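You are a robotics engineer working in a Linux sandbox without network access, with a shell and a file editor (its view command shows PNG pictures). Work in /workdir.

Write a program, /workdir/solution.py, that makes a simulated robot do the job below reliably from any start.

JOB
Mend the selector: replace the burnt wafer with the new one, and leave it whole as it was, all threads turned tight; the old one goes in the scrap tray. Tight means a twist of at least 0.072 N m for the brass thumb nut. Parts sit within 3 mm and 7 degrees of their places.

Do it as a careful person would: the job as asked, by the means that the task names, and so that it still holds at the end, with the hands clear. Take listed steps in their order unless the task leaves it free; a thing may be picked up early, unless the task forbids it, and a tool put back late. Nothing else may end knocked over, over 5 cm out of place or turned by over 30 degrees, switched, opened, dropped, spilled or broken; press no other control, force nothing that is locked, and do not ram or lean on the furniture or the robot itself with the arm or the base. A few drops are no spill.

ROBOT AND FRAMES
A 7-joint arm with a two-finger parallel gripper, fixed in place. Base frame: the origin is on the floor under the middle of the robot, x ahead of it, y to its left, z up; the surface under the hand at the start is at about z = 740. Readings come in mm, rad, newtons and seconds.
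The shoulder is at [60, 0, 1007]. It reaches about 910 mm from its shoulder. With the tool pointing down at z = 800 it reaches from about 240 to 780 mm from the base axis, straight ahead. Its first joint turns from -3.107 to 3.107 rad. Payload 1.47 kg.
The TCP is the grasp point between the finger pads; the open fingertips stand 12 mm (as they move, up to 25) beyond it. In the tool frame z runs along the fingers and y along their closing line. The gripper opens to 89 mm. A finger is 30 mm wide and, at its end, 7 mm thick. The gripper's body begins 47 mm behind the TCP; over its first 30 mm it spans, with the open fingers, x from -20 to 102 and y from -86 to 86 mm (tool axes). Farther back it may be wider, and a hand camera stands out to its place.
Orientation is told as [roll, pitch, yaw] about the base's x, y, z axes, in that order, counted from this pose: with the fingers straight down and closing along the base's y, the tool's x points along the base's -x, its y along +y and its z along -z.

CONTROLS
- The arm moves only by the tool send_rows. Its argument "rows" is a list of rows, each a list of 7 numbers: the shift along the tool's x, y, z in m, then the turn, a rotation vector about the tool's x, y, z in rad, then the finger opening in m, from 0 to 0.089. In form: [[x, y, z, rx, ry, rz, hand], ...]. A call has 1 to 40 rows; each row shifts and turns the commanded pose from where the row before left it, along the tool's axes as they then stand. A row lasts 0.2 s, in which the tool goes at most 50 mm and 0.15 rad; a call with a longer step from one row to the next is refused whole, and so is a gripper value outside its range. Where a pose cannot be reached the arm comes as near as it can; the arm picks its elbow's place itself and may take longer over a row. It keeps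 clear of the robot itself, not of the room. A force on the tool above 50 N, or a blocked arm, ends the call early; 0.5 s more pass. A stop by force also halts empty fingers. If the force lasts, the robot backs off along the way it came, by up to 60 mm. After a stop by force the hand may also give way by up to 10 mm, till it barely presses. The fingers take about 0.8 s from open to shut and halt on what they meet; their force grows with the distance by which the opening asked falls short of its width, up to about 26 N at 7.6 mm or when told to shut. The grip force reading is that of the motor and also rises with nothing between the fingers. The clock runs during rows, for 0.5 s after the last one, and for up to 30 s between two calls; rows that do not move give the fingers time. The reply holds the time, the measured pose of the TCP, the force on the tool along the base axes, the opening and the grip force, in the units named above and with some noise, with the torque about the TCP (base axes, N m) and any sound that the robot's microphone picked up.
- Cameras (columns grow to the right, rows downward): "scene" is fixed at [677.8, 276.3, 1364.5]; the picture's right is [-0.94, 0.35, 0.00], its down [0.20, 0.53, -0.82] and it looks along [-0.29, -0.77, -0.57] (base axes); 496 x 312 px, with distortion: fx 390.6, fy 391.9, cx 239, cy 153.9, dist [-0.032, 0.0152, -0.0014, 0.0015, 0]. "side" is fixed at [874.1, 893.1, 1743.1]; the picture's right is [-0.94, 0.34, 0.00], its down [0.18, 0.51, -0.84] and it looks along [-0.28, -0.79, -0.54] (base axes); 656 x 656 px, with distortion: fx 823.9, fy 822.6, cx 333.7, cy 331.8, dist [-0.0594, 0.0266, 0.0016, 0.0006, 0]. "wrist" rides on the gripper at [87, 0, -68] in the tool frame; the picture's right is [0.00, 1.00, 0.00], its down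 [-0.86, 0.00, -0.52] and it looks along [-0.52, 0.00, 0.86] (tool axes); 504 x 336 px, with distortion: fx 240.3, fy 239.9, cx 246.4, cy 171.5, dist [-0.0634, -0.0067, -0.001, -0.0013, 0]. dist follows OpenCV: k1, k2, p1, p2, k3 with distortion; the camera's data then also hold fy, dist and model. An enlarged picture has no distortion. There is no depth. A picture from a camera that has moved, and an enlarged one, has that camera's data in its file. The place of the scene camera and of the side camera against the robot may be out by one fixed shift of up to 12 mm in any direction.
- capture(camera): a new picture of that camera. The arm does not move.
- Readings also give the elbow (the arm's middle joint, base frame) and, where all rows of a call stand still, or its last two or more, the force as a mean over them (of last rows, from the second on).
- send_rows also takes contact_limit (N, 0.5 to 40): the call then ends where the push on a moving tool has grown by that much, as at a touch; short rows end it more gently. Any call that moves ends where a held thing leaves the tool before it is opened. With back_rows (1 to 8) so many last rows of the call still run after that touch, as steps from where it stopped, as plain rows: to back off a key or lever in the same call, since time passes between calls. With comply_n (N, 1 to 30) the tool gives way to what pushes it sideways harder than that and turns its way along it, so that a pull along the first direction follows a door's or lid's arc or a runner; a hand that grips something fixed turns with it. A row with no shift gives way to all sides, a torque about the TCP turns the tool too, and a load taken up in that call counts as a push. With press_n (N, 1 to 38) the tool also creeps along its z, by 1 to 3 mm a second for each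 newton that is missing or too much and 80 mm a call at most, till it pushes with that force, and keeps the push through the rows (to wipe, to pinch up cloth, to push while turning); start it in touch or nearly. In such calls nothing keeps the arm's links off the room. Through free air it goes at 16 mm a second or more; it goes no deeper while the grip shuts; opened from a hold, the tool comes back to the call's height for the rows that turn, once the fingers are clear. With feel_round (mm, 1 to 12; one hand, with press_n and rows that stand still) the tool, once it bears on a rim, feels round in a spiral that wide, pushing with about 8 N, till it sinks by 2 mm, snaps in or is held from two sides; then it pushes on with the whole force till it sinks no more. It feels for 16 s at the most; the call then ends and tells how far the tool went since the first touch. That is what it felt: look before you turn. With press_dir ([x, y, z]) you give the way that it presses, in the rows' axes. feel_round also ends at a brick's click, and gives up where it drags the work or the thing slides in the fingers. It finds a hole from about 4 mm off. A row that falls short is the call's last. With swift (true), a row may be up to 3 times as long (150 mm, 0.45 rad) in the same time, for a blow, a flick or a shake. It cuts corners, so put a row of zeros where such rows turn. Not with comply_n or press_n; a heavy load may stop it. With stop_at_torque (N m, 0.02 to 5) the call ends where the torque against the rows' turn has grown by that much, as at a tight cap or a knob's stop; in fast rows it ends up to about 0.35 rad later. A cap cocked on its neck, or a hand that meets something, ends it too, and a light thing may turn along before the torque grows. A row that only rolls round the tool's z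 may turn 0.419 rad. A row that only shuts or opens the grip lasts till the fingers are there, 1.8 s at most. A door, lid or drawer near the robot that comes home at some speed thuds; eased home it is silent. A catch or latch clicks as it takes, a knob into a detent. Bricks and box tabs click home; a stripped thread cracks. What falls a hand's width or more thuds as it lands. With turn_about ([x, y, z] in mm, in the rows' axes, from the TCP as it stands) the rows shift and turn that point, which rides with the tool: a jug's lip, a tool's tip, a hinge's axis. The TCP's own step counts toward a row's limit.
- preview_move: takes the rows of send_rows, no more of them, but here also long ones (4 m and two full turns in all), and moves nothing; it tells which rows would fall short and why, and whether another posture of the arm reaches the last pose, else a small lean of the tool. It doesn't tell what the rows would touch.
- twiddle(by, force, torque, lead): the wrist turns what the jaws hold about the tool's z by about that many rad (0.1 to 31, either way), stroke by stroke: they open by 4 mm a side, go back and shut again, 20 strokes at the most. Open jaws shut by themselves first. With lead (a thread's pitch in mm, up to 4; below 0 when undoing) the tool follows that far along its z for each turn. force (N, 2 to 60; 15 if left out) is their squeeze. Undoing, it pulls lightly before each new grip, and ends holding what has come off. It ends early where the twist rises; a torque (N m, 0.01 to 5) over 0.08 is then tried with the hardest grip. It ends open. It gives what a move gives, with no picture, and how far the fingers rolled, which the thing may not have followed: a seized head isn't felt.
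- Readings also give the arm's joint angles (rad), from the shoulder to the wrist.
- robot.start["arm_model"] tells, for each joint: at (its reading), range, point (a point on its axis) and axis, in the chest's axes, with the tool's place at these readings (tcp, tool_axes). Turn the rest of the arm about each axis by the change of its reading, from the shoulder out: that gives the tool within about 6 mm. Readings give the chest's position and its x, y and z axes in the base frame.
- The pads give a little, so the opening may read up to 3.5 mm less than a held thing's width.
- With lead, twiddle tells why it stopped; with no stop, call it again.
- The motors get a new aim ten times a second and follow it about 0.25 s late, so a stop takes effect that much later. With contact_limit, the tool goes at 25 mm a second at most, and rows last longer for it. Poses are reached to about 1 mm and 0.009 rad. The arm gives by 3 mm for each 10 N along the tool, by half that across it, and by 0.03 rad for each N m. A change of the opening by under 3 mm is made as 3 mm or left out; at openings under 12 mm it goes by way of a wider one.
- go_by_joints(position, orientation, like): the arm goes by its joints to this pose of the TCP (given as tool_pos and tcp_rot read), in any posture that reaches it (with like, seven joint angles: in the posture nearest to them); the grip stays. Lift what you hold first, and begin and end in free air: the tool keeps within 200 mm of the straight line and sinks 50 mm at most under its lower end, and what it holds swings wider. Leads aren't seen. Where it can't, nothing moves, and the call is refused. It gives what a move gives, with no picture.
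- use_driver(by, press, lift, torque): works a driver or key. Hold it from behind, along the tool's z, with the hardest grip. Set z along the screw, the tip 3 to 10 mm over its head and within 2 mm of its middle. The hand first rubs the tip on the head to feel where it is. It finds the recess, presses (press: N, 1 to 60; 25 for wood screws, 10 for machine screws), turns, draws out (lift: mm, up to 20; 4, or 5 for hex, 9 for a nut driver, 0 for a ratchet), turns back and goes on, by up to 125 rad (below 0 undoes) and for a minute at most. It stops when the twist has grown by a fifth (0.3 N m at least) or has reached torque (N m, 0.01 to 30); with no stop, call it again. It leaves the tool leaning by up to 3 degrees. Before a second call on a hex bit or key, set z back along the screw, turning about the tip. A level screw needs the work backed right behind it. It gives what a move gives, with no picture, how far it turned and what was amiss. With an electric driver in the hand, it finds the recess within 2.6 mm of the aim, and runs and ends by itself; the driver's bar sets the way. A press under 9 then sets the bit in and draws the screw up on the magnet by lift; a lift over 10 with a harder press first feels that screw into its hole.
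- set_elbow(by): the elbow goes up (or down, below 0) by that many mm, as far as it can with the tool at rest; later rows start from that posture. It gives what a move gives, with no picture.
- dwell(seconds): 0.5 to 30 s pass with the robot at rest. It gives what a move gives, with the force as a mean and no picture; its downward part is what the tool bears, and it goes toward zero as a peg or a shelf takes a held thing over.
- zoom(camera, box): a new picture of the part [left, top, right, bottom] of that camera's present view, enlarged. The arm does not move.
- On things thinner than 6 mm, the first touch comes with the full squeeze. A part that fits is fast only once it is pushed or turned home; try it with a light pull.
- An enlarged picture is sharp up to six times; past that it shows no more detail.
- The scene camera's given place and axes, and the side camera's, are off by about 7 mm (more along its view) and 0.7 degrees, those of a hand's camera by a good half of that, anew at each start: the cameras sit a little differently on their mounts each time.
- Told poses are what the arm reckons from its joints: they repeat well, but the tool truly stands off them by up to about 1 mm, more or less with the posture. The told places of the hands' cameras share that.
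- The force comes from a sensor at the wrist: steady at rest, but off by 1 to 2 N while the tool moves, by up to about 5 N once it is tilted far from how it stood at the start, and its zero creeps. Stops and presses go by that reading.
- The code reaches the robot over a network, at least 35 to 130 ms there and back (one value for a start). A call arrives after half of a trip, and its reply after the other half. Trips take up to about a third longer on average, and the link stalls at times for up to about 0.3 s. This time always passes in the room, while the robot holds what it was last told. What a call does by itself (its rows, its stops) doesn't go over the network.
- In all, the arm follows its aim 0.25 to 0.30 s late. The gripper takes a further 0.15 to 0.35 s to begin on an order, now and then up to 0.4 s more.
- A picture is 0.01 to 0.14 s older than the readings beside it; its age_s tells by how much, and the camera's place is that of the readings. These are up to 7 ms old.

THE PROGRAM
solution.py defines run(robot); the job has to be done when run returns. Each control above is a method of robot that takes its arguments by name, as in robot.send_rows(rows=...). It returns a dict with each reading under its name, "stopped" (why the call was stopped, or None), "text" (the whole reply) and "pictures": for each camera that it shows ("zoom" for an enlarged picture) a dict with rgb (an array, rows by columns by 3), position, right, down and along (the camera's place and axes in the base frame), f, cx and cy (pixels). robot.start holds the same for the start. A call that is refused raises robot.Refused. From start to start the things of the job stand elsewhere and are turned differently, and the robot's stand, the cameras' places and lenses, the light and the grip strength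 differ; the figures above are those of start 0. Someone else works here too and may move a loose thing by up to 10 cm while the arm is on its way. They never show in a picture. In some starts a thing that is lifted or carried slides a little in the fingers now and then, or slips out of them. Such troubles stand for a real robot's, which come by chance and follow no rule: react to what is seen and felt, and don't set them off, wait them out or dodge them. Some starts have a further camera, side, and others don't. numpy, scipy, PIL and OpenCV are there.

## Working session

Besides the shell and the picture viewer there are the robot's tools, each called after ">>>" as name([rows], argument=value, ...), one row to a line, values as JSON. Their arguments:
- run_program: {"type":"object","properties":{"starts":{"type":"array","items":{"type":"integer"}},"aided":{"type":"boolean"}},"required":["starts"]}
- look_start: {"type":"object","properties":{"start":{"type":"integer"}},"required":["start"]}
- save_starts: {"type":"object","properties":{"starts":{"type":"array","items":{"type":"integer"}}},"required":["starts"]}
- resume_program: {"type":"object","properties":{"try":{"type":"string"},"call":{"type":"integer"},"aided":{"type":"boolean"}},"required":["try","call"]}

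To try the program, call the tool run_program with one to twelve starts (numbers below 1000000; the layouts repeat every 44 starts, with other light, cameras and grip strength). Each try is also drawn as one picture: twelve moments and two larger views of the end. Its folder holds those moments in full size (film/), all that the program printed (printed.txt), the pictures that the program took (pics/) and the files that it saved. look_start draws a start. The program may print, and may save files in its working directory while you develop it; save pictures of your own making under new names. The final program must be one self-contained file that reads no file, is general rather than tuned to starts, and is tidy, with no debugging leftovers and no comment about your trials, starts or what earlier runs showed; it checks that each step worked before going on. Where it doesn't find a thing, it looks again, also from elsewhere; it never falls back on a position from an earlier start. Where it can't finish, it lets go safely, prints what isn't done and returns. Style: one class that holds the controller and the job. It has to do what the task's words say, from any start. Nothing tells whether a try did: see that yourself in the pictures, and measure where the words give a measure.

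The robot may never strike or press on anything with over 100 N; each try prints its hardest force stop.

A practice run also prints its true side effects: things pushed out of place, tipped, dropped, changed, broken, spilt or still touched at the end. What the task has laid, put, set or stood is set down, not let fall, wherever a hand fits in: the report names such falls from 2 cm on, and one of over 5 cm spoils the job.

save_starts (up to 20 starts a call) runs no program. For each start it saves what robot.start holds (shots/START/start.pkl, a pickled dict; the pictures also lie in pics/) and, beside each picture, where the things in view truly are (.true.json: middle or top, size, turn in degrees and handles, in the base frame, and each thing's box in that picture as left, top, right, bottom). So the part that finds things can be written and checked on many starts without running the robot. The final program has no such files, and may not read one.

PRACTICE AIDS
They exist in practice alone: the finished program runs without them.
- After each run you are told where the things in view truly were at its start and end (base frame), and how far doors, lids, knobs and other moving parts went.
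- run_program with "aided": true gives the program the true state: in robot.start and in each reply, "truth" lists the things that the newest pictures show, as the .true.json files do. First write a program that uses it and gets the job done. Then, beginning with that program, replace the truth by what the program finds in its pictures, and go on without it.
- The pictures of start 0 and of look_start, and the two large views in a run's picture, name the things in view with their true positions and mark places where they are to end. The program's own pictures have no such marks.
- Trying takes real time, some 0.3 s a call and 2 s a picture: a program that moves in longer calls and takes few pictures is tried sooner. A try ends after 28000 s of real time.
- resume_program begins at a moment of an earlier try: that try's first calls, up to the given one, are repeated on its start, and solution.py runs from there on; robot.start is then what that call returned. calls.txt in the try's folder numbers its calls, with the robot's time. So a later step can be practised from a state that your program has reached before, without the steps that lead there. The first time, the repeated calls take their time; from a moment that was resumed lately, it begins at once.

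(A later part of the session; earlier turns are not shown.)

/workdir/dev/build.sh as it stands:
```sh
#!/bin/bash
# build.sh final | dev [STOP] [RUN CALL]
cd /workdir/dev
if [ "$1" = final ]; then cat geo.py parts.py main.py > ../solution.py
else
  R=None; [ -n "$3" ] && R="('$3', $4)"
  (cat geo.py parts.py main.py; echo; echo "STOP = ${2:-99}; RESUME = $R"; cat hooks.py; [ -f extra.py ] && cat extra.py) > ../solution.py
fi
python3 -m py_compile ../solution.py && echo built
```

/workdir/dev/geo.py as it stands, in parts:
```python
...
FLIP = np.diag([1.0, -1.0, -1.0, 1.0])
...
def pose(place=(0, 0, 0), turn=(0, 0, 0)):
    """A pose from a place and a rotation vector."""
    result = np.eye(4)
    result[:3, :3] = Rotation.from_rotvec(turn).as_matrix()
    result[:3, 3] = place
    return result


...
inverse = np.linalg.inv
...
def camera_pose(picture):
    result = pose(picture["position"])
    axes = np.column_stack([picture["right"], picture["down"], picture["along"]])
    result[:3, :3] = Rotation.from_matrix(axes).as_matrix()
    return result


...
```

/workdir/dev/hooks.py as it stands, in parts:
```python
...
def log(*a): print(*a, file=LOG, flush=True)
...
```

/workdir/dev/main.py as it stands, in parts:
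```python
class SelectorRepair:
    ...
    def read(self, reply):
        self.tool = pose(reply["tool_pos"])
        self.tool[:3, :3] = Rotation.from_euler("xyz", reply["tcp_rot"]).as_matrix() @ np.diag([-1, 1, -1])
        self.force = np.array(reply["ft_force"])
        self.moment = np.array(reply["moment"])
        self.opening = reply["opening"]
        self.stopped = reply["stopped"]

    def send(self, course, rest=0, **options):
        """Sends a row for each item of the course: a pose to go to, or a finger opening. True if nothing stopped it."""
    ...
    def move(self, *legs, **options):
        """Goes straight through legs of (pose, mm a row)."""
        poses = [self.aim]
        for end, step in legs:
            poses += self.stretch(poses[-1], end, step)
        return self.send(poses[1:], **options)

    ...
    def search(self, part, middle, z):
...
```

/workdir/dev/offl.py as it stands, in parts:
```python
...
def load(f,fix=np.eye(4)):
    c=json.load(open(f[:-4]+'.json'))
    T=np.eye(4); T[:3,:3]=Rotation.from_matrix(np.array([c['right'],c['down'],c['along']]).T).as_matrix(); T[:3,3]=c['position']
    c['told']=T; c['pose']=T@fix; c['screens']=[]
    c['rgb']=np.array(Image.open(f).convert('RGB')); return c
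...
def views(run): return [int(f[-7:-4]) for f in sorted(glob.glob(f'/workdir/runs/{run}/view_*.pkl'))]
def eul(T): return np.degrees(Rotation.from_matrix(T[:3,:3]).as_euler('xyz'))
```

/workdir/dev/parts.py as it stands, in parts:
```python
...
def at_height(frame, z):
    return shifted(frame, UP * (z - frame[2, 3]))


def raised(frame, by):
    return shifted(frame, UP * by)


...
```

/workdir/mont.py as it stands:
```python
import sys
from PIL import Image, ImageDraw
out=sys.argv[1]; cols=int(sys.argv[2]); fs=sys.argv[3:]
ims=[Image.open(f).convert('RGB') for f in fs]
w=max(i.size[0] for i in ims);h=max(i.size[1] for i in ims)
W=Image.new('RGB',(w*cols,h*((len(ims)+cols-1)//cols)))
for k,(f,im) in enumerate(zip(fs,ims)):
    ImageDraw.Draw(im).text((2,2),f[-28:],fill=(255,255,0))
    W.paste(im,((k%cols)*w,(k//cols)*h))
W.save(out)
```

```bash
cd /workdir/dev; cat main.py
```

```text
class SelectorRepair:
    def __init__(self, robot):
        self.robot = robot
        self.read(robot.start)
        self.aim = self.tool
        self.hand = self.opening
        wrist = robot.start["pictures"]["wrist"]
        self.lens = {key: wrist[key] for key in ("f", "fy", "cx", "cy", "dist")}
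        self.picture_size = np.array(wrist["rgb"].shape[1::-1])
        self.mount = inverse(self.tool) @ camera_pose(wrist)
        self.camera_offset = np.eye(4)
        self.selector = None
        self.stack = list(OLD_STACK)
        self.lying = []        # (part, pose) of the loose things, as last seen
        self.held = None
        self.in_hand = None    # the held part's pose in the tool's frame

    # ------------------------------------------------------------ moving

    def read(self, reply):
        self.tool = pose(reply["tool_pos"])
        self.tool[:3, :3] = Rotation.from_euler("xyz", reply["tcp_rot"]).as_matrix() @ np.diag([-1, 1, -1])
        self.force = np.array(reply["ft_force"])
        self.moment = np.array(reply["moment"])
        self.opening = reply["opening"]
        self.stopped = reply["stopped"]

    def send(self, course, rest=0, **options):
        """Sends a row for each item of the course: a pose to go to, or a finger opening. True if nothing stopped it."""
        start, rows = self.aim, []
        for item in course + [None] * rest:
            step = np.eye(4)
            if isinstance(item, np.ndarray):
                step, self.aim = inverse(self.aim) @ item, item
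            elif item is not None:
                self.hand = item
            rows.append(np.round([*step[:3, 3] / 1000, *turn_of(step), self.hand / 1000], 7).tolist())
        for first in range(0, len(rows), 40):
            self.read(self.robot.send_rows(rows=rows[first:first + 40], **options))
            if self.stopped:
                way = (self.aim - start)[:3, 3]
                self.aim = shifted(self.aim, way * ((self.tool - self.aim)[:3, 3] @ way) / max(way @ way, 1e-6))
                break
        miss = inverse(self.aim) @ self.tool
        astray = norm(miss[:3, 3]) > 4 + 0.4 * norm(self.force) or norm(turn_of(miss)) > 0.04
        if astray or "now the measured one" in (self.stopped or ""):
            self.aim = self.tool
        if self.held and self.opening < self.held.width - 4:
            self.held = None
            raise Slipped
        return not (self.stopped or astray)

    @staticmethod
    def stretch(start, end, step):
        """Poses along the straight way from start to end."""
        shift, turn = (end - start)[:3, 3], turn_of(inverse(start) @ end)
        count = max(1, math.ceil(norm(shift) / step - 0.01), math.ceil(norm(turn) / 0.14))
        return [shifted(start, shift * k / count) @ pose(turn=turn * k / count) for k in range(1, count + 1)]

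    def move(self, *legs, **options):
        """Goes straight through legs of (pose, mm a row)."""
        poses = [self.aim]
        for end, step in legs:
            poses += self.stretch(poses[-1], end, step)
        return self.send(poses[1:], **options)

    def travel(self, target, hand=None):
        """Goes up, over the selector and down to the target, never through the last joint's stop."""
        if hand:
            self.hand = hand
        height = max(CLEAR_Z, min(self.aim[2, 3], target[2, 3]))
        start = within_reach(at_height(self.aim, max(height, self.aim[2, 3])))
        end = within_reach(at_height(target, max(height, target[2, 3])))
        swing = wrap(bearing(end[:3, 3]) - bearing(start[:3, 3])) - (roll_of(end) - roll_of(start))
        half = shifted(start @ pose(turn=start[2, :3] * swing / 2), (end - start)[:3, 3] / 2)
        ways = [start, half, end, target] if abs(swing) > 2 else [start, end, target]
        ways = [way for way, last in zip(ways, [self.aim] + ways) if not np.allclose(way, last, atol=1e-3)]
        if not self.move(*[(way, 45) for way in ways], rest=1):
            raise Unfinished(f"the arm did not get to its place ({self.stopped or 'out of reach'})")
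        self.aim = shifted(self.aim, 0.3 * (self.tool - self.aim)[:3, 3])

    def grip(self, opening):
        self.send([opening])

    @staticmethod
    def rolled(start, angle, rate=0.41):
        """Poses that turn the tool about its own axis; above 0 is the way that tightens."""
        count = math.ceil(abs(angle) / rate)
        return [start @ level(0, 0, 0, angle * k / count) for k in range(1, count + 1)]

    def close_on(self, part):
        """Shuts the fingers. True if they hold something as wide as the part."""
        self.grip(0)
        if not part.width - 3.5 < self.opening < part.width + 1.5:
            self.grip(part.gap)
            return False
        self.held = part
        return True

    def let_go(self):
        part, self.held = self.held, None
        self.grip(part.gap)

    # ------------------------------------------------------------ seeing

    def look(self, point=None, span=None):
        """A picture from the hand's camera; with a point, enlarged to about span mm round it."""
        if point is None:
            picture = self.robot.capture(camera="wrist")["pictures"]["wrist"]
        else:
            camera = self.tool @ self.mount @ self.camera_offset
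            middle = project({**self.lens, "pose": camera}, point)
            size = span * self.lens["f"] / norm(point - camera[:3, 3]) / self.picture_size[1]
            half = self.picture_size * np.clip(size, 1 / 6, 0.8) / 2
            middle = np.clip(middle, half, self.picture_size - half)
            corners = np.round([*(middle - half), *(middle + half)]).astype(int).tolist()
            picture = self.robot.zoom(camera="wrist", box=corners)["pictures"]["zoom"]
        told = camera_pose(picture)
        tool = told @ inverse(self.mount)
        screens = [solid for side in (1, -1) for solid in solids_at(finger(side, self.opening), tool)]
        if self.held:
            screens += solids_at(self.held.shape, tool @ self.in_hand)
        return {**picture, "pose": told @ self.camera_offset, "told": told, "screens": screens}

    def selector_shape(self):
        return shape(BASE_SHAPE, *[placed(seat.part.shape, seat.x, 0, seat.z) for seat in self.stack])

    def seat_pose(self, seat):
        return self.selector @ pose((seat.x, 0, seat.z))

    def over(self, frame, z, back=0.0):
        """The tool's pose at height z over a frame, moved back from the camera's side."""
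        return at_height(frame @ pose((-back, 0, 0)) @ FLIP, z)

    def first_bearing(self):
        """The direction in which the fixed camera shows the most of the blue mat."""
        picture = self.robot.start["pictures"]["scene"]
        angles = np.radians(np.arange(-170, 171, 5))
        radii = np.arange(380, 700, 20)
        points = np.stack([SHOULDER[0] + np.outer(np.cos(angles), radii), np.outer(np.sin(angles), radii),
                           np.full((len(angles), len(radii)), MAT_Z)], -1)
        colours, seen = colours_at({**picture, "pose": camera_pose(picture)}, points)
        blue = chroma(colours) @ (-1, 0, 1)
        votes = (seen & (blue > np.percentile(blue[seen], 60))).sum(1)
        return angles[np.convolve(votes, np.hanning(13), "same").argmax()]

    def fit_selector(self, guess):
        """One enlarged view of the selector, and its pose in it, however the camera is set."""
        piece = self.selector_shape()
        view = self.look(guess[:3, 3] + 95 * UP, 135)
        frame = sweep(view, piece, variants(guess, (-4, -2, 0, 2, 4), range(-12, 13, 4)), 21, 1.5)[0]
        frame = sweep(view, piece, variants(frame, (-1, 0, 1), (-2, 0, 2)), 3)[0]
        frame, share = refine([view], piece, frame, (5, 5, 5, 0.01, 0.01, 0.05))
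        return view, frame, share

    def find_selector(self):
        first = self.first_bearing()
        for turn in (0, -0.5, 0.5, -1.0, 1.0, -1.5, 1.5):
            angle = float(np.clip(first + turn, -2.9, 2.9))
            outward = np.array([math.cos(angle), math.sin(angle), 0])
            place = SHOULDER + 520 * outward + 43 * UP
            try:
                self.read(self.robot.go_by_joints(position=place.tolist(), like=[angle, 0.2, 0, 1.5, 0, 1.4, 1.57],
                                                  orientation=[0.0, 0.0, wrap(angle + math.pi / 2)]))
            except self.robot.Refused:
                continue
            self.aim = level(*place, angle - math.pi / 2) @ FLIP
            self.send([89])
            view = self.look()
            middle = level(*(place + 90 * outward)[:2], MAT_Z, angle - math.pi / 2)
            for degrees in (range(-32, 33, 4), range(36, 325, 6)):
                for guess in sweep(view, self.selector_shape(), variants(middle, degrees), 200, 4.0, 2):
                    _, frame, share = self.fit_selector(guess)
                    if share > 0.5:
                        self.selector = level(*frame[:2, 3], MAT_Z, yaw_of(frame))
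                        return
        raise Unfinished("the selector was not found")

    def calibrate_camera(self):
        """Looks at the selector from several sides, to learn its pose and the camera's true place on the hand."""
        views, frames, mounts = [], [], []
        facing = bearing(self.selector[:3, 3])
        for roll, z, back in ((1.57, 950, 30), (-1.57, 915, 25), (0, 915, 30), (1.57, 895, 0)):
            spot = level(*self.selector[:3, 3], facing - roll)
            self.travel(within_reach(self.over(spot, z, back)), 89)
            view, frame, share = self.fit_selector(self.selector)
            mounts.append(inverse(self.tool) @ view["told"])
            if share > 0.55:
                views.append(view)
                frames.append(frame)
        if len(views) < 3:
            return False
        self.mount = mounts[0] @ pose(np.mean([(inverse(mounts[0]) @ mount)[:3, 3] for mount in mounts], 0),
                                      np.mean([turn_of(inverse(mounts[0]) @ mount) for mount in mounts], 0))
        offset, selector = calibrate(views, self.selector_shape(), frames)
        views = [{**view, "pose": view["pose"] @ offset} for view in views]
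        if refine(views, self.selector_shape(), selector, (1, 1, 0, 0, 0, 0.01), 0.5)[1] < 0.45:
            return False
        self.camera_offset, self.selector = self.camera_offset @ offset, selector
        return True

    def check_selector(self):
        """Looks that the selector stands where it stood, and returns the view."""
        piece = self.selector_shape()
        self.travel(self.over(self.selector, CLEAR_Z, 10))
        view = self.look(self.selector[:3, 3] + 70 * UP, 150)
        frame, share = refine([view], piece, self.selector, (3, 3, 0, 0, 0, 0.03))
        return view

    def look_closely(self, part, frame):
        """The pose of a loose part that lies about at frame, or None."""
        self.travel(within_reach(raised(frame @ self.grip_of(part), 60)), part.gap)
        view = self.look(frame[:3, 3] + part.height / 2 * UP, max(75, 2 * part.width + 10))
        turns = (0,) if part in (NUT, SPACER) else (-8, -4, 0, 4, 8)
        frame = sweep(view, part.shape, variants(frame, turns), 8, 0.5)[0]
        frame, share = refine([view], part.shape, frame, (3, 3, 0, 0, 0, 0.1 * (len(turns) > 1)), 1.0)
        return frame if share > 0.35 else None

    def search(self, part, middle, z):
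        spot = level(*middle[:2], z, yaw_of(self.selector))
        self.travel(within_reach(self.over(spot, 960, 30)), None if self.held else 89)
        view = self.look()
        for guess in sweep(view, part.shape, variants(spot, range(-90, 90, 6)), 130, 3.0, 3):
            near = self.look(guess[:3, 3] + part.height * UP, 1.5 * part.width + 40)
            frame = sweep(near, part.shape, variants(guess, (-4, -2, 0, 2, 4)), 6)[0]
            frame, share = refine([near], part.shape, frame, (3, 3, 0, 0, 0, 0.1))
            if share > 0.5:
                return frame
        raise Unfinished(f"the {part.name} was not found")

    def measure_held(self):
        """Sees how the part sits in the fingers. A slide takes it down or tips it about the closing line."""
        part, self.held = self.held, None
        view = self.look(carried(self.tool @ self.in_hand, part.height / 2 * UP), max(65, part.width + 35))
        self.held = part
        tool = view["told"] @ inverse(self.mount)
        expected = tool @ self.in_hand
        flat = part.width > 40
        turn = 0.0 if part in (NUT, SPACER) else 0.05
        frame = sweep(view, part.shape, [expected], 1.0, 0.5)[0]
        frame, share = refine([view], part.shape, frame, (2, 2, 0, 0, 0.03 * flat, turn), 0.8)
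        if share < 0.6 or abs((inverse(expected) @ frame)[0, 3]) > 1.1:
            middle = pose((0, 0, part.tips + 4))
            slid = [raised(expected, -down) @ middle @ pose(turn=(0, math.radians(tilt), 0)) @ inverse(middle)
                    for down in np.arange(-2, 12, 0.7) for tilt in range(-15, 16, 3)]
            other = sweep(view, part.shape, slid, 2.0 if flat else 0.5, 0.5)[0]
            other, other_share = refine([view], part.shape, other, (1 if flat else 0.02, 2, 3, 0.02, 0.1, turn), 0.8)
            if other_share > share - 0.05:
                frame, share = other, other_share
        if share > 0.4:
            self.in_hand = inverse(tool) @ frame
        return share > 0.4

    # ------------------------------------------------------------ handling

    @staticmethod
    def grip_of(part):
        """The tool's pose in the frame of a part that it grips."""
        return pose((0, 0, part.tips + tip_length(part.width))) @ FLIP

    def reach_for(self, part, tool):
        self.travel(raised(tool, part.height - part.tips + 8), part.gap)
        return self.move((tool, 3), rest=1, contact_limit=6) or self.tool[2, 3] < tool[2, 3] + 1.5

    def take(self, part, frame):
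        if not (self.reach_for(part, frame @ self.grip_of(part)) and self.close_on(part)):
            return False
        self.in_hand = inverse(self.grip_of(part))
        self.in_hand[::2, 3] = (inverse(self.tool) @ frame)[::2, 3]
        return True

    def put_down(self, frame):
        """Sets the held part down at frame, lets go and rises."""
        part = self.held
        tool = raised(frame @ inverse(self.in_hand), max(0, -part.tips))
        self.travel(raised(tool, 12))
        self.move((raised(tool, 3), 3), (raised(tool, -3), 1), contact_limit=2.5)
        self.let_go()
        self.move((raised(self.aim, part.height + 8), 10))
        self.lying.append((part, frame))

    def tray_spot(self):
        frame = level(*self.tray[:2, 3], MAT_Z + 4, yaw_of(self.selector))
        tool = frame @ inverse(self.in_hand)
        axis = np.cross(tool[:3, 3] - SHOULDER, UP)
        for lean in np.arange(0, 0.5, 0.02):
            leaned = pose(frame[:3, 3]) @ pose(turn=axis / norm(axis) * lean) @ pose(-frame[:3, 3]) @ frame
            if overreach(raised(leaned @ inverse(self.in_hand), 40)) < 0:
                break
        return raised(leaned, 40 * math.sin(lean))

    def unscrew(self, seat):
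        """Turns a nut till a light pull lifts it off; ends holding it."""
        place = self.seat_pose(seat)[:3, 3]
        frame = level(*place, bearing(place) - ROLL_LIMIT)
        start = frame @ self.grip_of(NUT)
        self.in_hand = inverse(self.grip_of(NUT))
        if not self.reach_for(NUT, start):
            raise Unfinished("a thumb nut could not be reached")
        for _ in range(14):
            turns = self.rolled(start, -2 * ROLL_LIMIT)
            self.send([0] + turns + [raised(turns[-1], STROKE_RISE + 3.5)], rest=3)
            if abs(self.opening - NUT.width) > 3:
                break
            if self.tool[2, 3] > self.aim[2, 3] - 1.6 and self.force[2] > -3:
                self.held = NUT
                return
            end, start = raised(turns[-1], STROKE_RISE), raised(start, STROKE_RISE)
            self.send([end, NUT.gap] + self.rolled(end, 2 * ROLL_LIMIT))
        raise Unfinished("a thumb nut did not come off")

    def remove(self, seat):
        part = seat.part
        self.check_selector()
        if part is NUT:
            self.unscrew(seat)
        elif not self.take(part, self.seat_pose(seat)):
            raise Unfinished(f"the {part.name} could not be gripped")
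        clear = self.aim[2, 3] + SHAFT_TOP - seat.z + 4
        if not self.move((at_height(self.aim, clear), 4), contact_limit=25 if part is KNOB else 8):
            raise Unfinished(f"the {part.name} did not come off")
        self.stack.remove(seat)
        if part is BURNT_WAFER:
            self.put_down(self.tray_spot())
        else:
            spots = [(-85, -205), (85, -205), (0, -205), (-60, -135), (0, -135), (60, -135)]
            self.put_down(self.selector @ pose((*spots[len(self.stack) - 1], 0)))

    def lower_onto(self, seat):
        """Threads the held part on its posts. Returns how far over its seat it came to rest."""
        part, goal = self.held, self.seat_pose(seat)
        entry = (STUD_TOP if seat.x else SHAFT_TOP) - seat.z
        inside = STUD_TOP - seat.z - 3 if part is not KNOB else entry - 3
        self.travel(raised(goal @ inverse(self.in_hand), entry + 11))
        self.measure_held()
        wanted = goal @ inverse(self.in_hand)
        self.move((raised(wanted, entry + 5), 3), rest=1)
        tool = shifted(wanted, 0.7 * (wanted - self.tool)[:3, 3] * (1, 1, 0))
        self.move((raised(tool, entry + 2), 3), (raised(tool, inside), 1), contact_limit=4)
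        for _ in range(4):
            gap = self.tool[2, 3] - tool[2, 3]
            if gap > inside + 1.5 or gap < (1.2 if part not in (NUT, KNOB) else inside - 0.5):
                break
            self.move((raised(tool, min(gap, 3) if part not in (NUT, KNOB) else gap), 3), (raised(tool, -2), 1), contact_limit=6)
            tool = shifted(tool, (self.tool - self.aim)[:3, 3] * (1, 1, 0))
        return self.tool[2, 3] - tool[2, 3]

    def screw_on(self, seat, gap):
        """Turns down a nut that sits on its stud, gap mm over its seat."""
        place = self.seat_pose(seat)[:3, 3]
        frame = level(*place, bearing(place) + ROLL_LIMIT)
        start = raised(frame @ self.grip_of(NUT), gap)
        back = roll_of(self.aim) + ROLL_LIMIT
        self.send(self.rolled(self.aim, -back) + [start])
        for k in range(11):
            pressed = raised(start, -STROKE_RISE - 0.7)
            self.send([0, pressed])
            if not self.send(self.rolled(pressed, 2 * ROLL_LIMIT, 0.41 if k < 6 else 0.15), rest=2, stop_at_torque=0.05):
                break
            start = raised(start, -STROKE_RISE)
            end = start @ level(0, 0, 0, 2 * ROLL_LIMIT)
            if k == 0:
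                self.send([raised(end, 3.5)], rest=3)
            self.send([end, NUT.gap] + self.rolled(end, -2 * ROLL_LIMIT))
        self.send([], rest=3)
        for k in range(6):
            self.send(self.rolled(self.aim, 0.04), rest=3)
        self.grip(NUT.gap)

    def press_home(self, seat):
        tool = self.seat_pose(seat) @ inverse(self.in_hand)
        for k in range(8):
            self.send([raised(self.aim, -1.5)], rest=3)
            if self.force[2] > 22:
                break
        self.send([at_height(self.aim, self.tool[2, 3])])

    def install(self, seat):
        part = seat.part
        index = next(k for k, (other, _) in enumerate(self.lying) if other is part)
        frame = self.look_closely(part, self.lying.pop(index)[1])
        if frame is None or not self.take(part, frame):
            raise Unfinished(f"the {part.name} could not be picked up")
        self.move((raised(self.aim, 12), 4))
        gap = self.lower_onto(seat)
        if gap > (7 if part is NUT else 11 if part is KNOB else 1.5):
            raise Unfinished(f"the {part.name} did not go on {gap}")
        if part is KNOB:
            self.press_home(seat)
        self.let_go()
        if part is NUT:
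            self.screw_on(seat, gap)
        self.stack.append(seat)
        self.check_selector()

    def prepare(self):
        self.find_selector()
        if not self.calibrate_camera():
            raise Unfinished("the camera could not be calibrated")
        self.tray = self.search(TRAY, carried(self.selector, np.array([-200, -20, 0])), MAT_Z)
        self.lying.append((NEW_WAFER, self.search(NEW_WAFER, carried(self.selector, np.array([215, -85, 0])), 762)))

    def steps(self):
        return ([(self.prepare, ())] + [(self.remove, (seat,)) for seat in reversed(OLD_STACK)]
                + [(self.install, (seat,)) for seat in NEW_STACK])

    def run(self, first=0):
        try:
            for step, arguments in self.steps()[first:]:
                step(*arguments)
        except Unfinished as problem:
            print("Not done:", problem)


def run(robot):
    SelectorRepair(robot).run()
```

```bash
cd /workdir; cat dev/offl.py; ls runs/017_start19; cat runs/017_start19/log.txt
```

```text
import json,glob,sys
from PIL import Image
from geo import *
def load(f,fix=np.eye(4)):
    c=json.load(open(f[:-4]+'.json'))
    T=np.eye(4); T[:3,:3]=Rotation.from_matrix(np.array([c['right'],c['down'],c['along']]).T).as_matrix(); T[:3,3]=c['position']
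    c['told']=T; c['pose']=T@fix; c['screens']=[]
    c['rgb']=np.array(Image.open(f).convert('RGB')); return c
def draw(view,items,k=2):
    im=cv2.resize(view['rgb'],None,fx=k,fy=k,interpolation=cv2.INTER_CUBIC)
    for piece,frame in items:
        P,N=visible_edges(view,piece,frame)
        for u in project(view,carried(frame,P)):
            cv2.circle(im,(int(round(((u[0]+.5)*k-.5)*8)),int(round(((u[1]+.5)*k-.5)*8))),8,(0,255,0),-1,cv2.LINE_AA,3)
    return im
def save(ims,cols,f='/workdir/m1.png'):
    h=max(i.shape[0] for i in ims); w=max(i.shape[1] for i in ims)
    out=np.zeros((h*((len(ims)+cols-1)//cols),w*cols,3),np.uint8)
    for n,i in enumerate(ims): out[n//cols*h:n//cols*h+i.shape[0],n%cols*w:n%cols*w+i.shape[1]]=i
    Image.fromarray(out).save(f)
def ortho(v,frame,w,h,s):
    X,Y=np.meshgrid((np.arange(int(w*s))-w*s/2)/s,-(np.arange(int(h*s))-h*s/2)/s)
    uv=project(v,carried(frame,np.stack([X,Y,0*X],-1))).astype(np.float32)
    return cv2.remap(v['rgb'],uv,None,cv2.INTER_CUBIC)
def grid(im,s,step=10):
    im=im.copy(); h,w=im.shape[:2]
    for k in range(-20,21):
        x=int(w/2+k*step*s); y=int(h/2+k*step*s)
        col=(0,255,255) if k==0 else (0,200,0)
        if 0<=x<w: im[::4,x]=col
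        if 0<=y<h: im[y,::4]=col
    return im
import pickle
exec(open('/workdir/dev/parts.py').read())
np.set_printoptions(suppress=True,precision=2,linewidth=170)
def view(run,n):
    v=pickle.load(open(f'/workdir/runs/{run}/view_{n:03d}.pkl','rb'))
    a=views(run); f=sorted(glob.glob(f'/workdir/runs/{run}/pics/*.png'),key=lambda x:int(x.split('/')[-1].split('_')[0]))[a.index(n)-len(a)]; v['rgb']=np.array(Image.open(f).convert('RGB')); return v
def views(run): return [int(f[-7:-4]) for f in sorted(glob.glob(f'/workdir/runs/{run}/view_*.pkl'))]
def eul(T): return np.degrees(Rotation.from_matrix(T[:3,:3]).as_euler('xyz'))
calls.txt
film
film.png
log.txt
ov_133_1.jpg
ov_139_2.jpg
pics
printed.txt
solution.py
state_131.pkl
state_141.pkl
view_133.pkl
view_139.pkl
== STEP 9 install [('spacer', -32)] at call 131 cpu 1
132 t330 move<travel<look_closely (84.35 -205.20 90.70 | 0.0 0.2 -0.1) F0.0,0.1,0.0  Mz0.000 o26.5/0 j7 1.16 
    133 FIT look_closely<install spacer (84.17 -204.50 0.00 | 0.0 0.0 0.0) q0.79 hand [ 0.08  0.19 90.6 ] [-0.01 -0.13  0.1 ]
134 t332 move<travel<reach_for (83.93 -203.93 51.40 | -0.2 0.0 -0.0) F0.2,-0.1,0.1  Mz0.000 o26.5/0 j7 1.28 
135 t334 move<reach_for<take (83.86 -204.71 30.70 | -0.1 0.0 -0.0) F0.1,0.1,-0.2  Mz0.000 o26.5/0 j7 1.43 
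136 t336 grip<close_on<take (83.86 -204.71 30.70 | -0.1 0.0 -0.0) F-0.1,0.2,-0.2 m-0.1 Mz0.000 o12.0/28 j7 1.43 
137 t337 move<install (83.65 -204.21 42.30 | -0.1 -0.1 -0.0) F-0.1,0.2,-0.3  Mz0.000 o12.0/28 j7 1.33 
138 t340 move<travel<lower_onto (-33.06 0.37 156.60 | -0.1 0.0 -0.0) F0.1,0.1,-0.3  Mz0.000 o12.0/28 j7 2.07 
    139 FIT measure_held<lower_onto<install spacer (-32.80 0.70 126.13 | -0.1 -0.1 -0.1) q0.61 hand [ 0.   0.3 30.7] [-0.  0. -0.]
140 t341 move<lower_onto<install (-31.78 0.08 150.80 | -0.1 0.0 -0.0) F-0.1,0.2,0.0  Mz0.000 o12.0/28 j7 2.07 
141 t343 move<lower_onto<install (-32.14 0.29 145.20 | -0.1 0.0 -0.0) F-0.3,-0.3,0.3  Mz0.000 o12.0/28 j7 2.08 row 6: the force on the tool changed by as much as was asked; th
!!  Unfinished('the spacer did not go on 32.50046040680718')
== END 141 offset [-2.17 -1.91 -3.67] [-0.19 -0.14 -0.23] selector [ 477.31 -336.76  740.  ]
```

```bash
cd /workdir; rm -f m1.png; python3 mont.py m1.png 2 runs/017_start19/ov_133_1.jpg runs/017_start19/ov_139_2.jpg; cat runs/017_start19/calls.txt | tail -12 | cut -c1-400; python3 - <<'E'
import pickle
v=pickle.load(open('/workdir/runs/017_start19/view_139.pkl','rb'))
for t in v['truth']: print(t)
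print(v['selector'])
E
```

```text
130 326.1 s send_rows
131 326.2 s zoom
132 329.5 s send_rows
133 329.6 s zoom
134 331.7 s send_rows
135 334.1 s send_rows
136 335.6 s send_rows
137 336.8 s send_rows
138 339.7 s send_rows
139 339.8 s zoom
140 341.0 s send_rows
141 343.3 s send_rows
{'name': 'switch spacer', 'centre': [500.0, -313.0, 783.0], 'size': [12.0, 12.0, 18.0], 'yaw': -135.0, 'tilt': 0, 'foot_top_z': [774.0, 792.0]}
{'name': 'switch spacer', 'centre': [500.0, -314.0, 807.0], 'size': [12.0, 12.0, 18.0], 'yaw': -135.0, 'tilt': 0, 'foot_top_z': [798.0, 816.0]}
{'name': 'switch spacer', 'centre': [393.0, -132.0, 749.0], 'size': [12.0, 12.0, 18.0], 'yaw': -135.0, 'tilt': 0, 'foot_top_z': [740.0, 758.0]}
{'name': 'switch spacer', 'centre': [501.0, -314.0, 875.0], 'size': [12.0, 12.0, 18.0], 'yaw': -135.0, 'tilt': 0, 'foot_top_z': [866.0, 884.0]}
{'name': 'green wafer', 'centre': [477.0, -336.0, 795.0], 'size': [80.0, 50.0, 6.0], 'yaw': -135.0, 'tilt': 0, 'foot_top_z': [792.0, 798.0]}
{'name': 'new wafer', 'centre': [478.0, -336.0, 819.0], 'size': [80.0, 50.0, 6.0], 'yaw': -135.0, 'tilt': 0, 'foot_top_z': [816.0, 822.0]}
{'name': 'scale plate', 'centre': [332.0, -192.0, 742.0], 'size': [92.0, 52.0, 5.0], 'yaw': -135.0, 'tilt': 0, 'foot_top_z': [740.0, 745.0]}
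{'name': 'brass thumb nut', 'centre': [424.0, -199.0, 747.0], 'size': [18.0, 18.0, 14.0], 'yaw': -163.0, 'tilt': 0, 'foot_top_z': [740.0, 754.0]}
{'name': 'brass thumb nut', 'centre': [381.0, -242.0, 747.0], 'size': [18.0, 18.0, 14.0], 'yaw': -149.0, 'tilt': 0, 'foot_top_z': [740.0, 754.0]}
{'name': 'selector knob', 'centre': [340.0, -283.0, 750.0], 'size': [27.0, 27.0, 20.0], 'yaw': -135.0, 'tilt': 0, 'foot_top_z': [740.0, 760.0]}
{'name': 'burnt wafer', 'centre': [592.0, -170.0, 747.0], 'size': [80.0, 50.0, 6.0], 'yaw': -135.0, 'tilt': 0, 'foot_top_z': [744.0, 750.0]}
{'name': 'scrap', 'top': [592.0, -170.0, 744.0], 'size': [124.0, 144.0], 'yaw': -166.0}
{'name': 'selector base', 'centre': [477.0, -336.0, 800.0], 'size': [150.0, 110.0, 121.0], 'yaw': -135.0, 'tilt': 0, 'foot_top_z': [740.0, 861.0]}
{'name': 'scrap tray', 'centre': [592.0, -170.0, 752.0], 'size': [130.0, 150.0, 25.0], 'yaw': -166.0, 'tilt': 0, 'foot_top_z': [740.0, 765.0]}
{'name': 'parking board', 'centre': [325.0, -437.0, 751.0], 'size': [150.0, 280.0, 22.0], 'yaw': -139.0, 'tilt': 0, 'foot_top_z': [740.0, 762.0]}
{'name': 'selector leaflet', 'centre': [739.0, -449.0, 873.0], 'size': [420.0, 193.0, 265.0], 'yaw': -127.0, 'tilt': 0, 'foot_top_z': [740.0, 1005.0]}
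[[-7.05750018e-01  7.08460946e-01  0.00000000e+00  4.77312083e+02]
 [-7.08460946e-01 -7.05750018e-01  0.00000000e+00 -3.36761160e+02]
 [ 0.00000000e+00  0.00000000e+00  1.00000000e+00  7.40000000e+02]
 [ 0.00000000e+00  0.00000000e+00  0.00000000e+00  1.00000000e+00]]
```

View /workdir/m1.png

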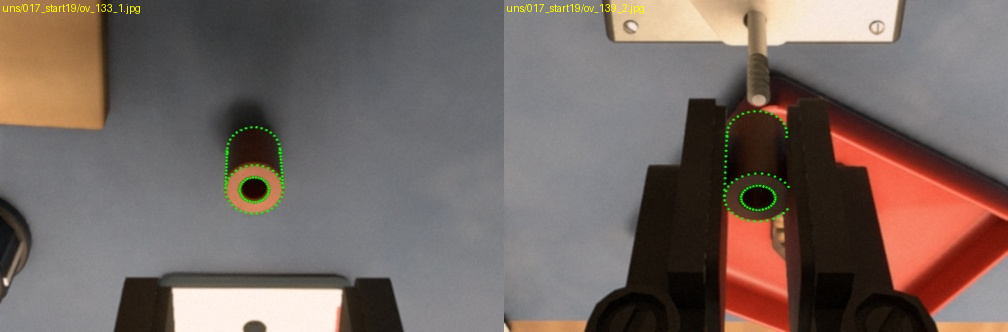

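```bash
cd /workdir/dev; cat > t8.py <<'E'
from offl import *
import re
for run in ('017_start19','016_start19','016_start5'):
    L=open(f'/workdir/runs/{run}/log.txt').read().split('\n')
    for n in views(run)[-14:]:
        v=pickle.load(open(f'/workdir/runs/{run}/view_{n:03d}.pkl','rb'))
        if v['selector'] is None: continue
        T=inverse(v['selector'])@v['tool']
        prev=[l for l in L if re.match(r'\d+ t',l) and int(l.split()[0])<n][-1]
        p=np.array(re.search(r'\((\S+) (\S+) (\S+) \|',prev).groups(),float)
        print(run,n,T[:3,3],T[:3,3]-p,v.get('age_s'),prev.split()[2][:30])
E
python3 t8.py; ls /workdir/runs/017_start19/pics; cat /workdir/runs/017_start19/pics/*zoom.json | head -30 | cut -c1-600
```

```text
017_start19 133 [  84.3  -204.33   90.6 ] [-0.05  0.87 -0.1 ] 0.019 move<travel<look_closely
017_start19 139 [-32.83   1.04 156.83] [0.23 0.67 0.23] 0.019 move<travel<lower_onto
016_start19 15 [-229.99  -19.5   219.01] [0.11 0.69 0.01] 0.043 move<travel<search
016_start19 17 [185.08 -84.34 218.94] [ 0.09  0.85 -0.16] 0.019 move<travel<search
016_start19 18 [185.17 -84.43 218.9 ] [ 0.18  0.76 -0.2 ] 0.04 move<travel<search
016_start19 20 [-10.04   0.89 169.51] [ 0.18  0.5  -0.19] 0.041 move<travel<check_selector
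016_start19 30 [-10.41   0.82 169.53] [ 0.09  0.57 -0.07] 0.034 move<travel<check_selector
016_start19 54 [ -9.34   1.02 169.32] [-0.11  0.49 -0.08] 0.016 move<travel<check_selector
016_start19 78 [-10.11   0.95 169.6 ] [ 0.18  0.63 -0.  ] 0.047 move<travel<check_selector
016_start19 88 [ -9.72   0.84 169.55] [0.64 0.59 0.25] 0.019 move<travel<check_selector
016_start19 98 [ -9.58   1.4  169.46] [-0.07  0.44  0.06] 0.044 move<travel<check_selector
016_start19 108 [ -9.73   1.42 169.94] [0.13 1.1  0.14] 0.026 move<travel<check_selector
016_start19 118 [ 172.7  -136.25  101.73] [-0.1   0.6   0.13] 0.018 move<travel<look_closely
016_start19 124 [ -0.57   1.02 152.67] [ 0.1   0.72 -0.23] 0.041 move<travel<lower_onto
016_start19 131 [ -9.71   0.96 169.61] [0.15 0.92 0.01] 0.02 move<travel<check_selector
016_start19 133 [  84.35 -204.86   90.52] [-0.29  0.77  0.22] 0.029 move<travel<look_closely
016_start5 15 [-229.74  -19.68  219.62] [0.4  0.59 0.52] 0.072 move<travel<search
016_start5 17 [185.51 -85.35 219.28] [ 0.34 -0.01  0.38] 0.092 move<travel<search
016_start5 18 [185.83 -85.39 219.84] [ 0.66 -0.05  0.94] 0.095 move<travel<search
016_start5 20 [ -9.86  -0.28 169.74] [0.66 0.03 0.24] 0.084 move<travel<check_selector
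016_start5 30 [ -9.15  -0.84 170.33] [ 0.66 -0.25  0.33] 0.098 move<travel<check_selector
016_start5 54 [ -9.05  -0.15 170.02] [0.62 0.16 0.22] 0.086 move<travel<check_selector
016_start5 78 [ -9.12   0.15 170.33] [ 0.48 -0.03  0.43] 0.08 move<travel<check_selector
016_start5 88 [ -9.85   0.18 169.85] [0.39 0.21 0.05] 0.081 move<travel<check_selector
016_start5 98 [ -8.76   0.44 169.7 ] [ 0.55 -0.02  0.1 ] 0.081 move<travel<check_selector
016_start5 108 [ -8.74   0.58 170.09] [0.43 0.12 0.39] 0.091 move<travel<check_selector
016_start5 118 [198.11 -66.42 101.75] [0.59 0.12 0.05] 0.084 move<travel<look_closely
016_start5 124 [  0.08   0.1  152.1 ] [ 0.27  0.05 -0.3 ] 0.096 move<travel<lower_onto
016_start5 131 [ -9.94   0.03 170.18] [0.3  0.06 0.08] 0.086 move<travel<check_selector
016_start5 133 [  84.64 -205.39   89.38] [0.15 0.02 0.08] 0.083 move<travel<look_closely
164_zoom.json
164_zoom.png
166_zoom.json
166_zoom.png
172_zoom.json
172_zoom.png
{"position": [423.3, -392.0, 978.6], "right": [-0.7077, 0.7065, -0.0001], "down": [0.604, 0.6051, 0.5188], "along": [0.3665, 0.3671, -0.8549], "f": 398.7, "cx": 244.5, "cy": 211.8, "age_s": 0.02}{"position": [211.6, -313.8, 899.4], "right": [-0.7074, 0.7068, 0.0002], "down": [0.6043, 0.6046, 0.5188], "along": [0.3666, 0.3673, -0.8548], "f": 777.9, "cx": 241.5, "cy": 178.8, "age_s": 0.019}{"position": [440.0, -375.7, 965.9], "right": [-0.7078, 0.7064, 0.0015], "down": [0.6056, 0.6057, 0.5162], "along": [0.3637, 0.3663, -0.8564], "f": 638.6, "cx": 239.8, "cy": 17.5, "age_s": 0.019}
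```

```bash
cd /workdir/dev; head -32 ../runs/016_start19/log.txt | cut -c1-220; cat > t8.py <<'E'
from offl import *
import re
for run in ('016_start19','016_start5'):
    L=open(f'/workdir/runs/{run}/log.txt').read().split('\n')
    for n in views(run):
        v=pickle.load(open(f'/workdir/runs/{run}/view_{n:03d}.pkl','rb'))
        if v['selector'] is None: continue
        prev=[l for l in L if re.match(r'\d+ t',l) and int(l.split()[0])<n][-1]
        p=np.array(re.search(r'\((\S+) (\S+) (\S+) \| (\S+) (\S+) (\S+)\)',prev).groups(),float)
        T=pose(p[:3]); T[:3,:3]=Rotation.from_euler('xyz',p[3:],degrees=True).as_matrix(); T=v['selector']@T@FLIP
        M=inverse(T)@v['told']
        print(run,n,M[:3,3],eul(M),p[5])
E
python3 t8.py
```

```text
== STEP 0 prepare [] at call 0 cpu 0
1 t3 find_selector<prepare (485.00 -299.30 1050.00 | 0.1 0.0 -125.1) F-0.1,0.1,0.0  Mz0.000 o88.9/0 j7 1.57 
2 t4 find_selector<prepare (486.10 -298.10 1049.80 | 0.1 0.0 -125.1) F0.0,0.1,0.1 m-0.1 Mz-0.010 o88.9/0 j7 1.57 
    4 FIT fit_selector<find_selector<prepare selector (475.70 -333.18 736.40 | -0.1 -0.2 -135.0) q0.82 hand [ 33.79 -10.97 313.41] [-0.24 -0.25 -9.94]
5 t8 move<travel<calibrate_camera (-30.04 -3.30 209.90 | 0.0 0.0 6.5) F-0.0,-0.1,0.1  Mz0.000 o88.9/0 j7 1.61 
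    6 FIT fit_selector<calibrate_camera<prepare selector (-0.86 0.09 -2.82 | -0.1 -0.2 -0.0) q0.75 hand [ 28.93  -0.52 212.93] [-0.12 -0.24 -6.58]
7 t14 move<travel<calibrate_camera (24.55 2.76 173.90 | 0.0 0.1 -173.8) F-0.0,-0.3,-0.1  Mz0.000 o88.9/0 j7 -1.58 
    8 FIT fit_selector<calibrate_camera<prepare selector (4.22 6.98 -2.41 | 0.2 0.1 -0.1) q0.76 hand [ 20.57   4.88 176.48] [  0.12   0.22 173.72]
9 t19 move<travel<calibrate_camera (2.91 -30.04 174.20 | 0.0 0.0 96.4) F0.1,-0.0,-0.2  Mz0.000 o88.9/0 j7 0.00 
    10 FIT fit_selector<calibrate_camera<prepare selector (4.61 1.33 -2.13 | 0.2 -0.2 -0.0) q0.65 hand [ 30.05   3.86 176.31] [  0.13  -0.13 -96.49]
11 t23 move<travel<calibrate_camera (-0.05 -0.20 154.30 | -0.1 0.1 6.3) F0.1,0.1,-0.2  Mz0.000 o88.9/0 j7 1.55 
    12 FIT fit_selector<calibrate_camera<prepare selector (-1.18 0.57 -2.46 | -0.2 -0.2 -0.0) q0.75 hand [ -1.35  -1.19 156.77] [-0.05 -0.3  -6.36]
    12 FIT calibrate_camera<prepare selector (1.39 3.67 0.00 | 0.0 0.0 0.1) q0.72 hand [  1.93  -3.18 154.2 ] [ 0.08 -0.12 -6.19]
13 t26 move<travel<search (-230.10 -20.19 219.00 | 0.1 -0.1 -0.1) F0.0,0.0,-0.1  Mz0.000 o88.9/0 j7 2.09 
    15 FIT search<prepare scrap tray (-198.81 -35.95 0.00 | 0.0 0.0 -30.9) q0.85 hand [ 30.95  16.98 219.  ] [ -0.16  -0.02 -30.79]
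16 t30 move<travel<search (184.99 -85.19 219.10 | 0.1 0.0 -0.1) F0.1,-0.1,-0.2  Mz0.000 o88.9/0 j7 1.29 
    18 FIT search<prepare new wafer (172.35 -136.56 22.00 | 0.0 0.0 -3.7) q0.92 hand [-12.97  52.67 196.75] [-0.15  0.06 -3.59]
== STEP 1 remove [('knob', 0)] at call 18 cpu 8
19 t34 move<travel<check_selector (-10.22 0.39 169.70 | 0.2 -0.1 -0.1) F0.1,-0.1,-0.2  Mz0.000 o88.9/0 j7 1.67 
    20 FIT check_selector<remove selector (-0.03 0.19 0.00 | 0.0 0.0 -0.0) q0.75 hand [  9.81   1.15 169.52] [-0.16  0.07  0.11]
21 t36 move<travel<reach_for (0.60 0.02 161.40 | 0.1 0.0 -0.1) F0.1,-0.0,-0.2  Mz0.000 o40.0/0 j7 1.65 
22 t39 move<reach_for<take (0.32 0.44 137.50 | 0.1 -0.1 -0.1) F-0.1,-0.1,-0.1  Mz0.010 o40.0/0 j7 1.65 
23 t40 grip<close_on<take (0.32 -0.83 137.60 | 0.0 -0.1 -0.1) F-0.0,-2.7,0.7 m0.4 Mz0.010 o23.7/28 j7 1.65 
24 t42 move<remove (-0.03 0.09 155.30 | 0.2 0.0 -0.1) F0.1,-0.2,-0.4  Mz0.000 o23.7/28 j7 1.65 
      TEXT heard: pop
25 t44 move<travel<put_down (60.52 -135.23 41.30 | 0.2 0.0 -0.1) F-0.0,-0.1,-0.3  Mz0.010 o23.7/28 j7 1.52 
26 t46 move<put_down<remove (59.81 -134.94 30.00 | 0.1 -0.1 -0.1) F-0.0,-0.3,-0.1  Mz0.000 o23.7/28 j7 1.51 row 8: the force on the tool changed by as much as was asked; th
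27 t48 grip<let_go<put_down (59.81 -134.94 30.00 | 0.1 -0.1 -0.1) F-0.0,-0.1,-0.3 m-0.2 Mz0.000 o39.5/0 j7 1.51 
28 t49 move<put_down<remove (60.09 -135.22 58.10 | 0.2 -0.1 -0.1) F0.1,-0.0,-0.1  Mz0.000 o39.5/0 j7 1.54 
== STEP 2 remove [('thumb nut', 32)] at call 28 cpu 8
29 t51 move<travel<check_selector (-10.50 0.25 169.60 | 0.1 -0.1 -0.1) F-0.0,-0.1,0.0  Mz0.010 o39.5/0 j7 1.66 
    30 FIT check_selector<remove selector (-0.09 0.05 0.00 | 0.0 0.0 0.0) q0.79 hand [ 10.15   1.16 169.53] [-0.14  0.06  0.14]
016_start19 6 [ 86.87  -0.32 -69.1 ] [-31.13   0.01  90.  ] 6.5
016_start19 8 [ 86.09   0.64 -69.05] [-31.17   0.04  90.02] -173.8
016_start19 10 [ 87.21   0.27 -68.9 ] [-31.1    0.08  89.99] 96.4
016_start19 12 [ 87.11  -0.68 -68.85] [-31.16  -0.    90.  ] 6.3
016_start19 14 [ 86.75  -0.6  -68.95] [-31.16  -0.01  89.99] -0.1
016_start19 15 [ 86.96  -0.67 -68.95] [-31.16  -0.02  89.98] -0.1
016_start19 17 [ 86.84  -0.81 -68.9 ] [-31.08  -0.    90.01] -0.1
016_start19 18 [ 86.91  -0.74 -68.9 ] [-31.06  -0.02  89.99] -0.1
016_start19 20 [ 87.03  -0.58 -68.75] [-31.16   0.07  89.99] -0.1
016_start19 30 [ 86.95  -0.53 -68.85] [-31.17  -0.01  90.01] -0.1
016_start19 54 [ 86.74  -0.48 -68.85] [-31.17  -0.04  89.97] -0.1
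016_start19 78 [ 86.98  -0.56 -69.  ] [-31.12  -0.01  90.03] -0.0
016_start19 88 [ 87.4   -0.55 -69.3 ] [-31.09  -0.03  90.  ] 0.1
016_start19 98 [ 86.7   -0.41 -69.1 ] [-31.09  -0.01  90.  ] 0.1
016_start19 108 [ 86.92  -1.09 -69.16] [-31.12  -0.03  89.98] -0.1
016_start19 118 [ 86.69  -0.47 -69.1 ] [-31.15  -0.02  90.06] -3.7
016_start19 124 [ 86.88  -0.7  -68.8 ] [-31.1   -0.03  89.98] -0.1
016_start19 131 [ 86.99  -0.82 -68.95] [-31.16   0.01  90.06] -0.0
016_start19 133 [ 86.45  -0.83 -69.3 ] [-31.07   0.02  89.97] -0.1
016_start5 6 [ 87.49  -0.04 -68.95] [-31.23  -0.01  89.94] -7.5
016_start5 8 [ 86.18   0.23 -68.9 ] [-31.03  -0.02  90.07] 172.4
016_start5 10 [ 86.47   0.74 -68.9 ] [-31.13  -0.14  89.91] 82.5
016_start5 12 [ 87.02   0.14 -69.4 ] [-31.29  -0.04  90.03] -7.5
016_start5 14 [ 87.21  -0.24 -69.35] [-31.3   -0.04  89.94] -0.2
016_start5 15 [ 87.35  -0.38 -69.35] [-31.31  -0.06  89.94] -0.2
016_start5 17 [ 87.23   0.04 -69.31] [-31.25  -0.    89.88] -0.3
016_start5 18 [ 87.51   0.04 -69.91] [-31.22  -0.    89.85] -0.3
016_start5 20 [ 87.63   0.18 -69.05] [-31.32  -0.09  89.92] -0.2
016_start5 30 [ 87.63   0.34 -69.15] [-31.31  -0.02  89.9 ] -0.2
016_start5 54 [ 87.54  -0.05 -69.1 ] [-31.28  -0.05  89.89] -0.2
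016_start5 78 [ 87.4    0.13 -69.3 ] [-31.28   0.01  89.93] 0.0
016_start5 88 [ 87.33  -0.09 -68.9 ] [-31.3   -0.01  89.93] 0.0
016_start5 98 [ 87.54   0.13 -68.9 ] [-31.33   0.02  89.94] 0.0
016_start5 108 [ 87.4    0.11 -69.2 ] [-31.32  -0.05  89.96] 0.0
016_start5 118 [ 87.47   0.08 -68.95] [-31.26  -0.04  89.99] -5.9
016_start5 124 [ 87.21   0.33 -68.55] [-31.29  -0.05  90.06] 0.1
016_start5 131 [ 87.26   0.22 -68.9 ] [-31.31   0.    90.04] -0.4
016_start5 133 [ 87.     0.1  -69.05] [-31.22  -0.04  89.9 ] 0.0
```

```bash
cd /workdir/dev; cat > t8.py <<'E'
from offl import *
import re
for run in ('016_start19','016_start5','016_start34','016_start10'):
    L=open(f'/workdir/runs/{run}/log.txt').read().split('\n')
    A=[];B=[];D=[]
    for l in L:
        if 'FIT check_selector' not in l: continue
        n=int(l.split()[0])
        f=np.array(re.search(r'\((\S+) (\S+) (\S+) \|',l).groups(),float)
        v=pickle.load(open(f'/workdir/runs/{run}/view_{n:03d}.pkl','rb'))
        T=inverse(v['selector'])@v['tool']
        prev=[l for l in L if re.match(r'\d+ t',l) and int(l.split()[0])<n][-1]
        p=np.array(re.search(r'\((\S+) (\S+) (\S+) \| (\S+) (\S+) (\S+)\)',prev).groups(),float)
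        d=T[:3,3]-p[:3]
        # a height error of the camera shows as x error
        A.append(f[:2]); B.append(f[:2]-d[:2]+np.array([d[2]*0.45,0])); D.append(d)
    print(run,'cam',np.mean(A,0),np.std(A,0),'reply',np.mean(B,0),np.std(B,0),'d',np.mean(D,0),np.std(D,0))
M=[]
for s in range(48):
    st=pickle.load(open(f'/workdir/shots/{s}/start.pkl','rb'))
    T=pose(st['tool_pos']); T[:3,:3]=Rotation.from_euler('xyz',st['tcp_rot']).as_matrix()@np.diag([-1,1,-1])
    m=inverse(T)@camera_pose(st['pictures']['wrist']); M.append([*m[:3,3],*eul(m)])
    if s<6: print(st['tool_pos'],st['tcp_rot'],M[-1])
print(np.mean(M,0),np.std(M,0))
E
python3 t8.py
```

```text
016_start19 cam [0.   0.21] [0.12 0.12] reply [-0.14 -0.44] [0.11 0.18] d [0.15 0.66 0.01] [0.21 0.22 0.13]
016_start5 cam [ 0.24 -0.14] [0.11 0.08] reply [-0.17 -0.18] [0.14 0.12] d [0.51 0.03 0.23] [0.13 0.13 0.13]
016_start34 cam [ 0.1  -0.07] [0.28 0.19] reply [-0.22 -0.37] [0.45 0.19] d [ 0.18  0.3  -0.32] [0.21 0.12 0.12]
016_start10 cam [ 0.03 -0.18] [0.06 0.11] reply [0.48 0.09] [0.14 0.16] d [-0.42 -0.27  0.07] [0.12 0.24 0.24]
[121.8, -364.7, 1029.8] [0.0, 0.0, 0.0] [np.float64(86.0), np.float64(-0.5), np.float64(-68.79999999999995), np.float64(-31.19761946630602), np.float64(0.013530154715627827), np.float64(89.97090511874056)]
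[383.0, -82.5, 1115.2] [0.0, 0.0, -0.002] [np.float64(87.5998248000584), np.float64(-0.17519988320002255), np.float64(-69.20000000000005), np.float64(-31.192608705066966), np.float64(0.06960445700178532), np.float64(90.05719331067498)]
[386.3, -131.3, 1057.8] [0.002, -0.002, 0.0] [np.float64(86.56182669205776), np.float64(-0.8616515684627757), np.float64(-69.17512353663483), np.float64(-31.148258067320718), np.float64(-0.09235716455943244), np.float64(89.94767707022667)]
[355.7, -198.5, 1108.6] [0.0, 0.0, -0.002] [np.float64(86.7018265987245), np.float64(0.8265981156006319), np.float64(-69.40000000000009), np.float64(-31.105283158173087), np.float64(-0.019721054765591814), np.float64(90.02444933341046)]
[407.5, -79.4, 1064.3] [-0.002, 0.0, 0.0] [np.float64(87.5), np.float64(-0.2389997073334058), np.float64(-69.49966100017969), np.float64(-31.102300868497856), np.float64(-0.10476706481412026), np.float64(90.03653256691885)]
[429.5, -295.1, 1016.0] [0.0, 0.0, 0.002] [np.float64(87.50122499912504), np.float64(-0.524998716667028), np.float64(-69.09999999999991), np.float64(-31.25477763308239), np.float64(0.10709627022377946), np.float64(89.95835873281682)]
[ 86.69  -0.04 -68.99 -31.15  -0.    90.01] [0.57 0.6  0.29 0.06 0.06 0.07]
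```

```bash
cd /workdir/dev; python3 - <<'E'
s=open('main.py').read()
old=s[s.index("        self.move((raised(tool, entry + 2), 3), (raised(tool, inside), 1), contact_limit=4)"):s.index("        for _ in range(4):\n            gap = self.tool")]
new=old+'''        if self.tool[2, 3] - tool[2, 3] > inside + 1.5:
            self.send([], rest=3, press_n=8, feel_round=3)
            self.aim = self.tool
            tool = at_height(self.tool, tool[2, 3])
'''
s=s.replace(old,new)
open('main.py','w').write(s)
E
./build.sh dev 99 016_start19 131
```

```text
built
```

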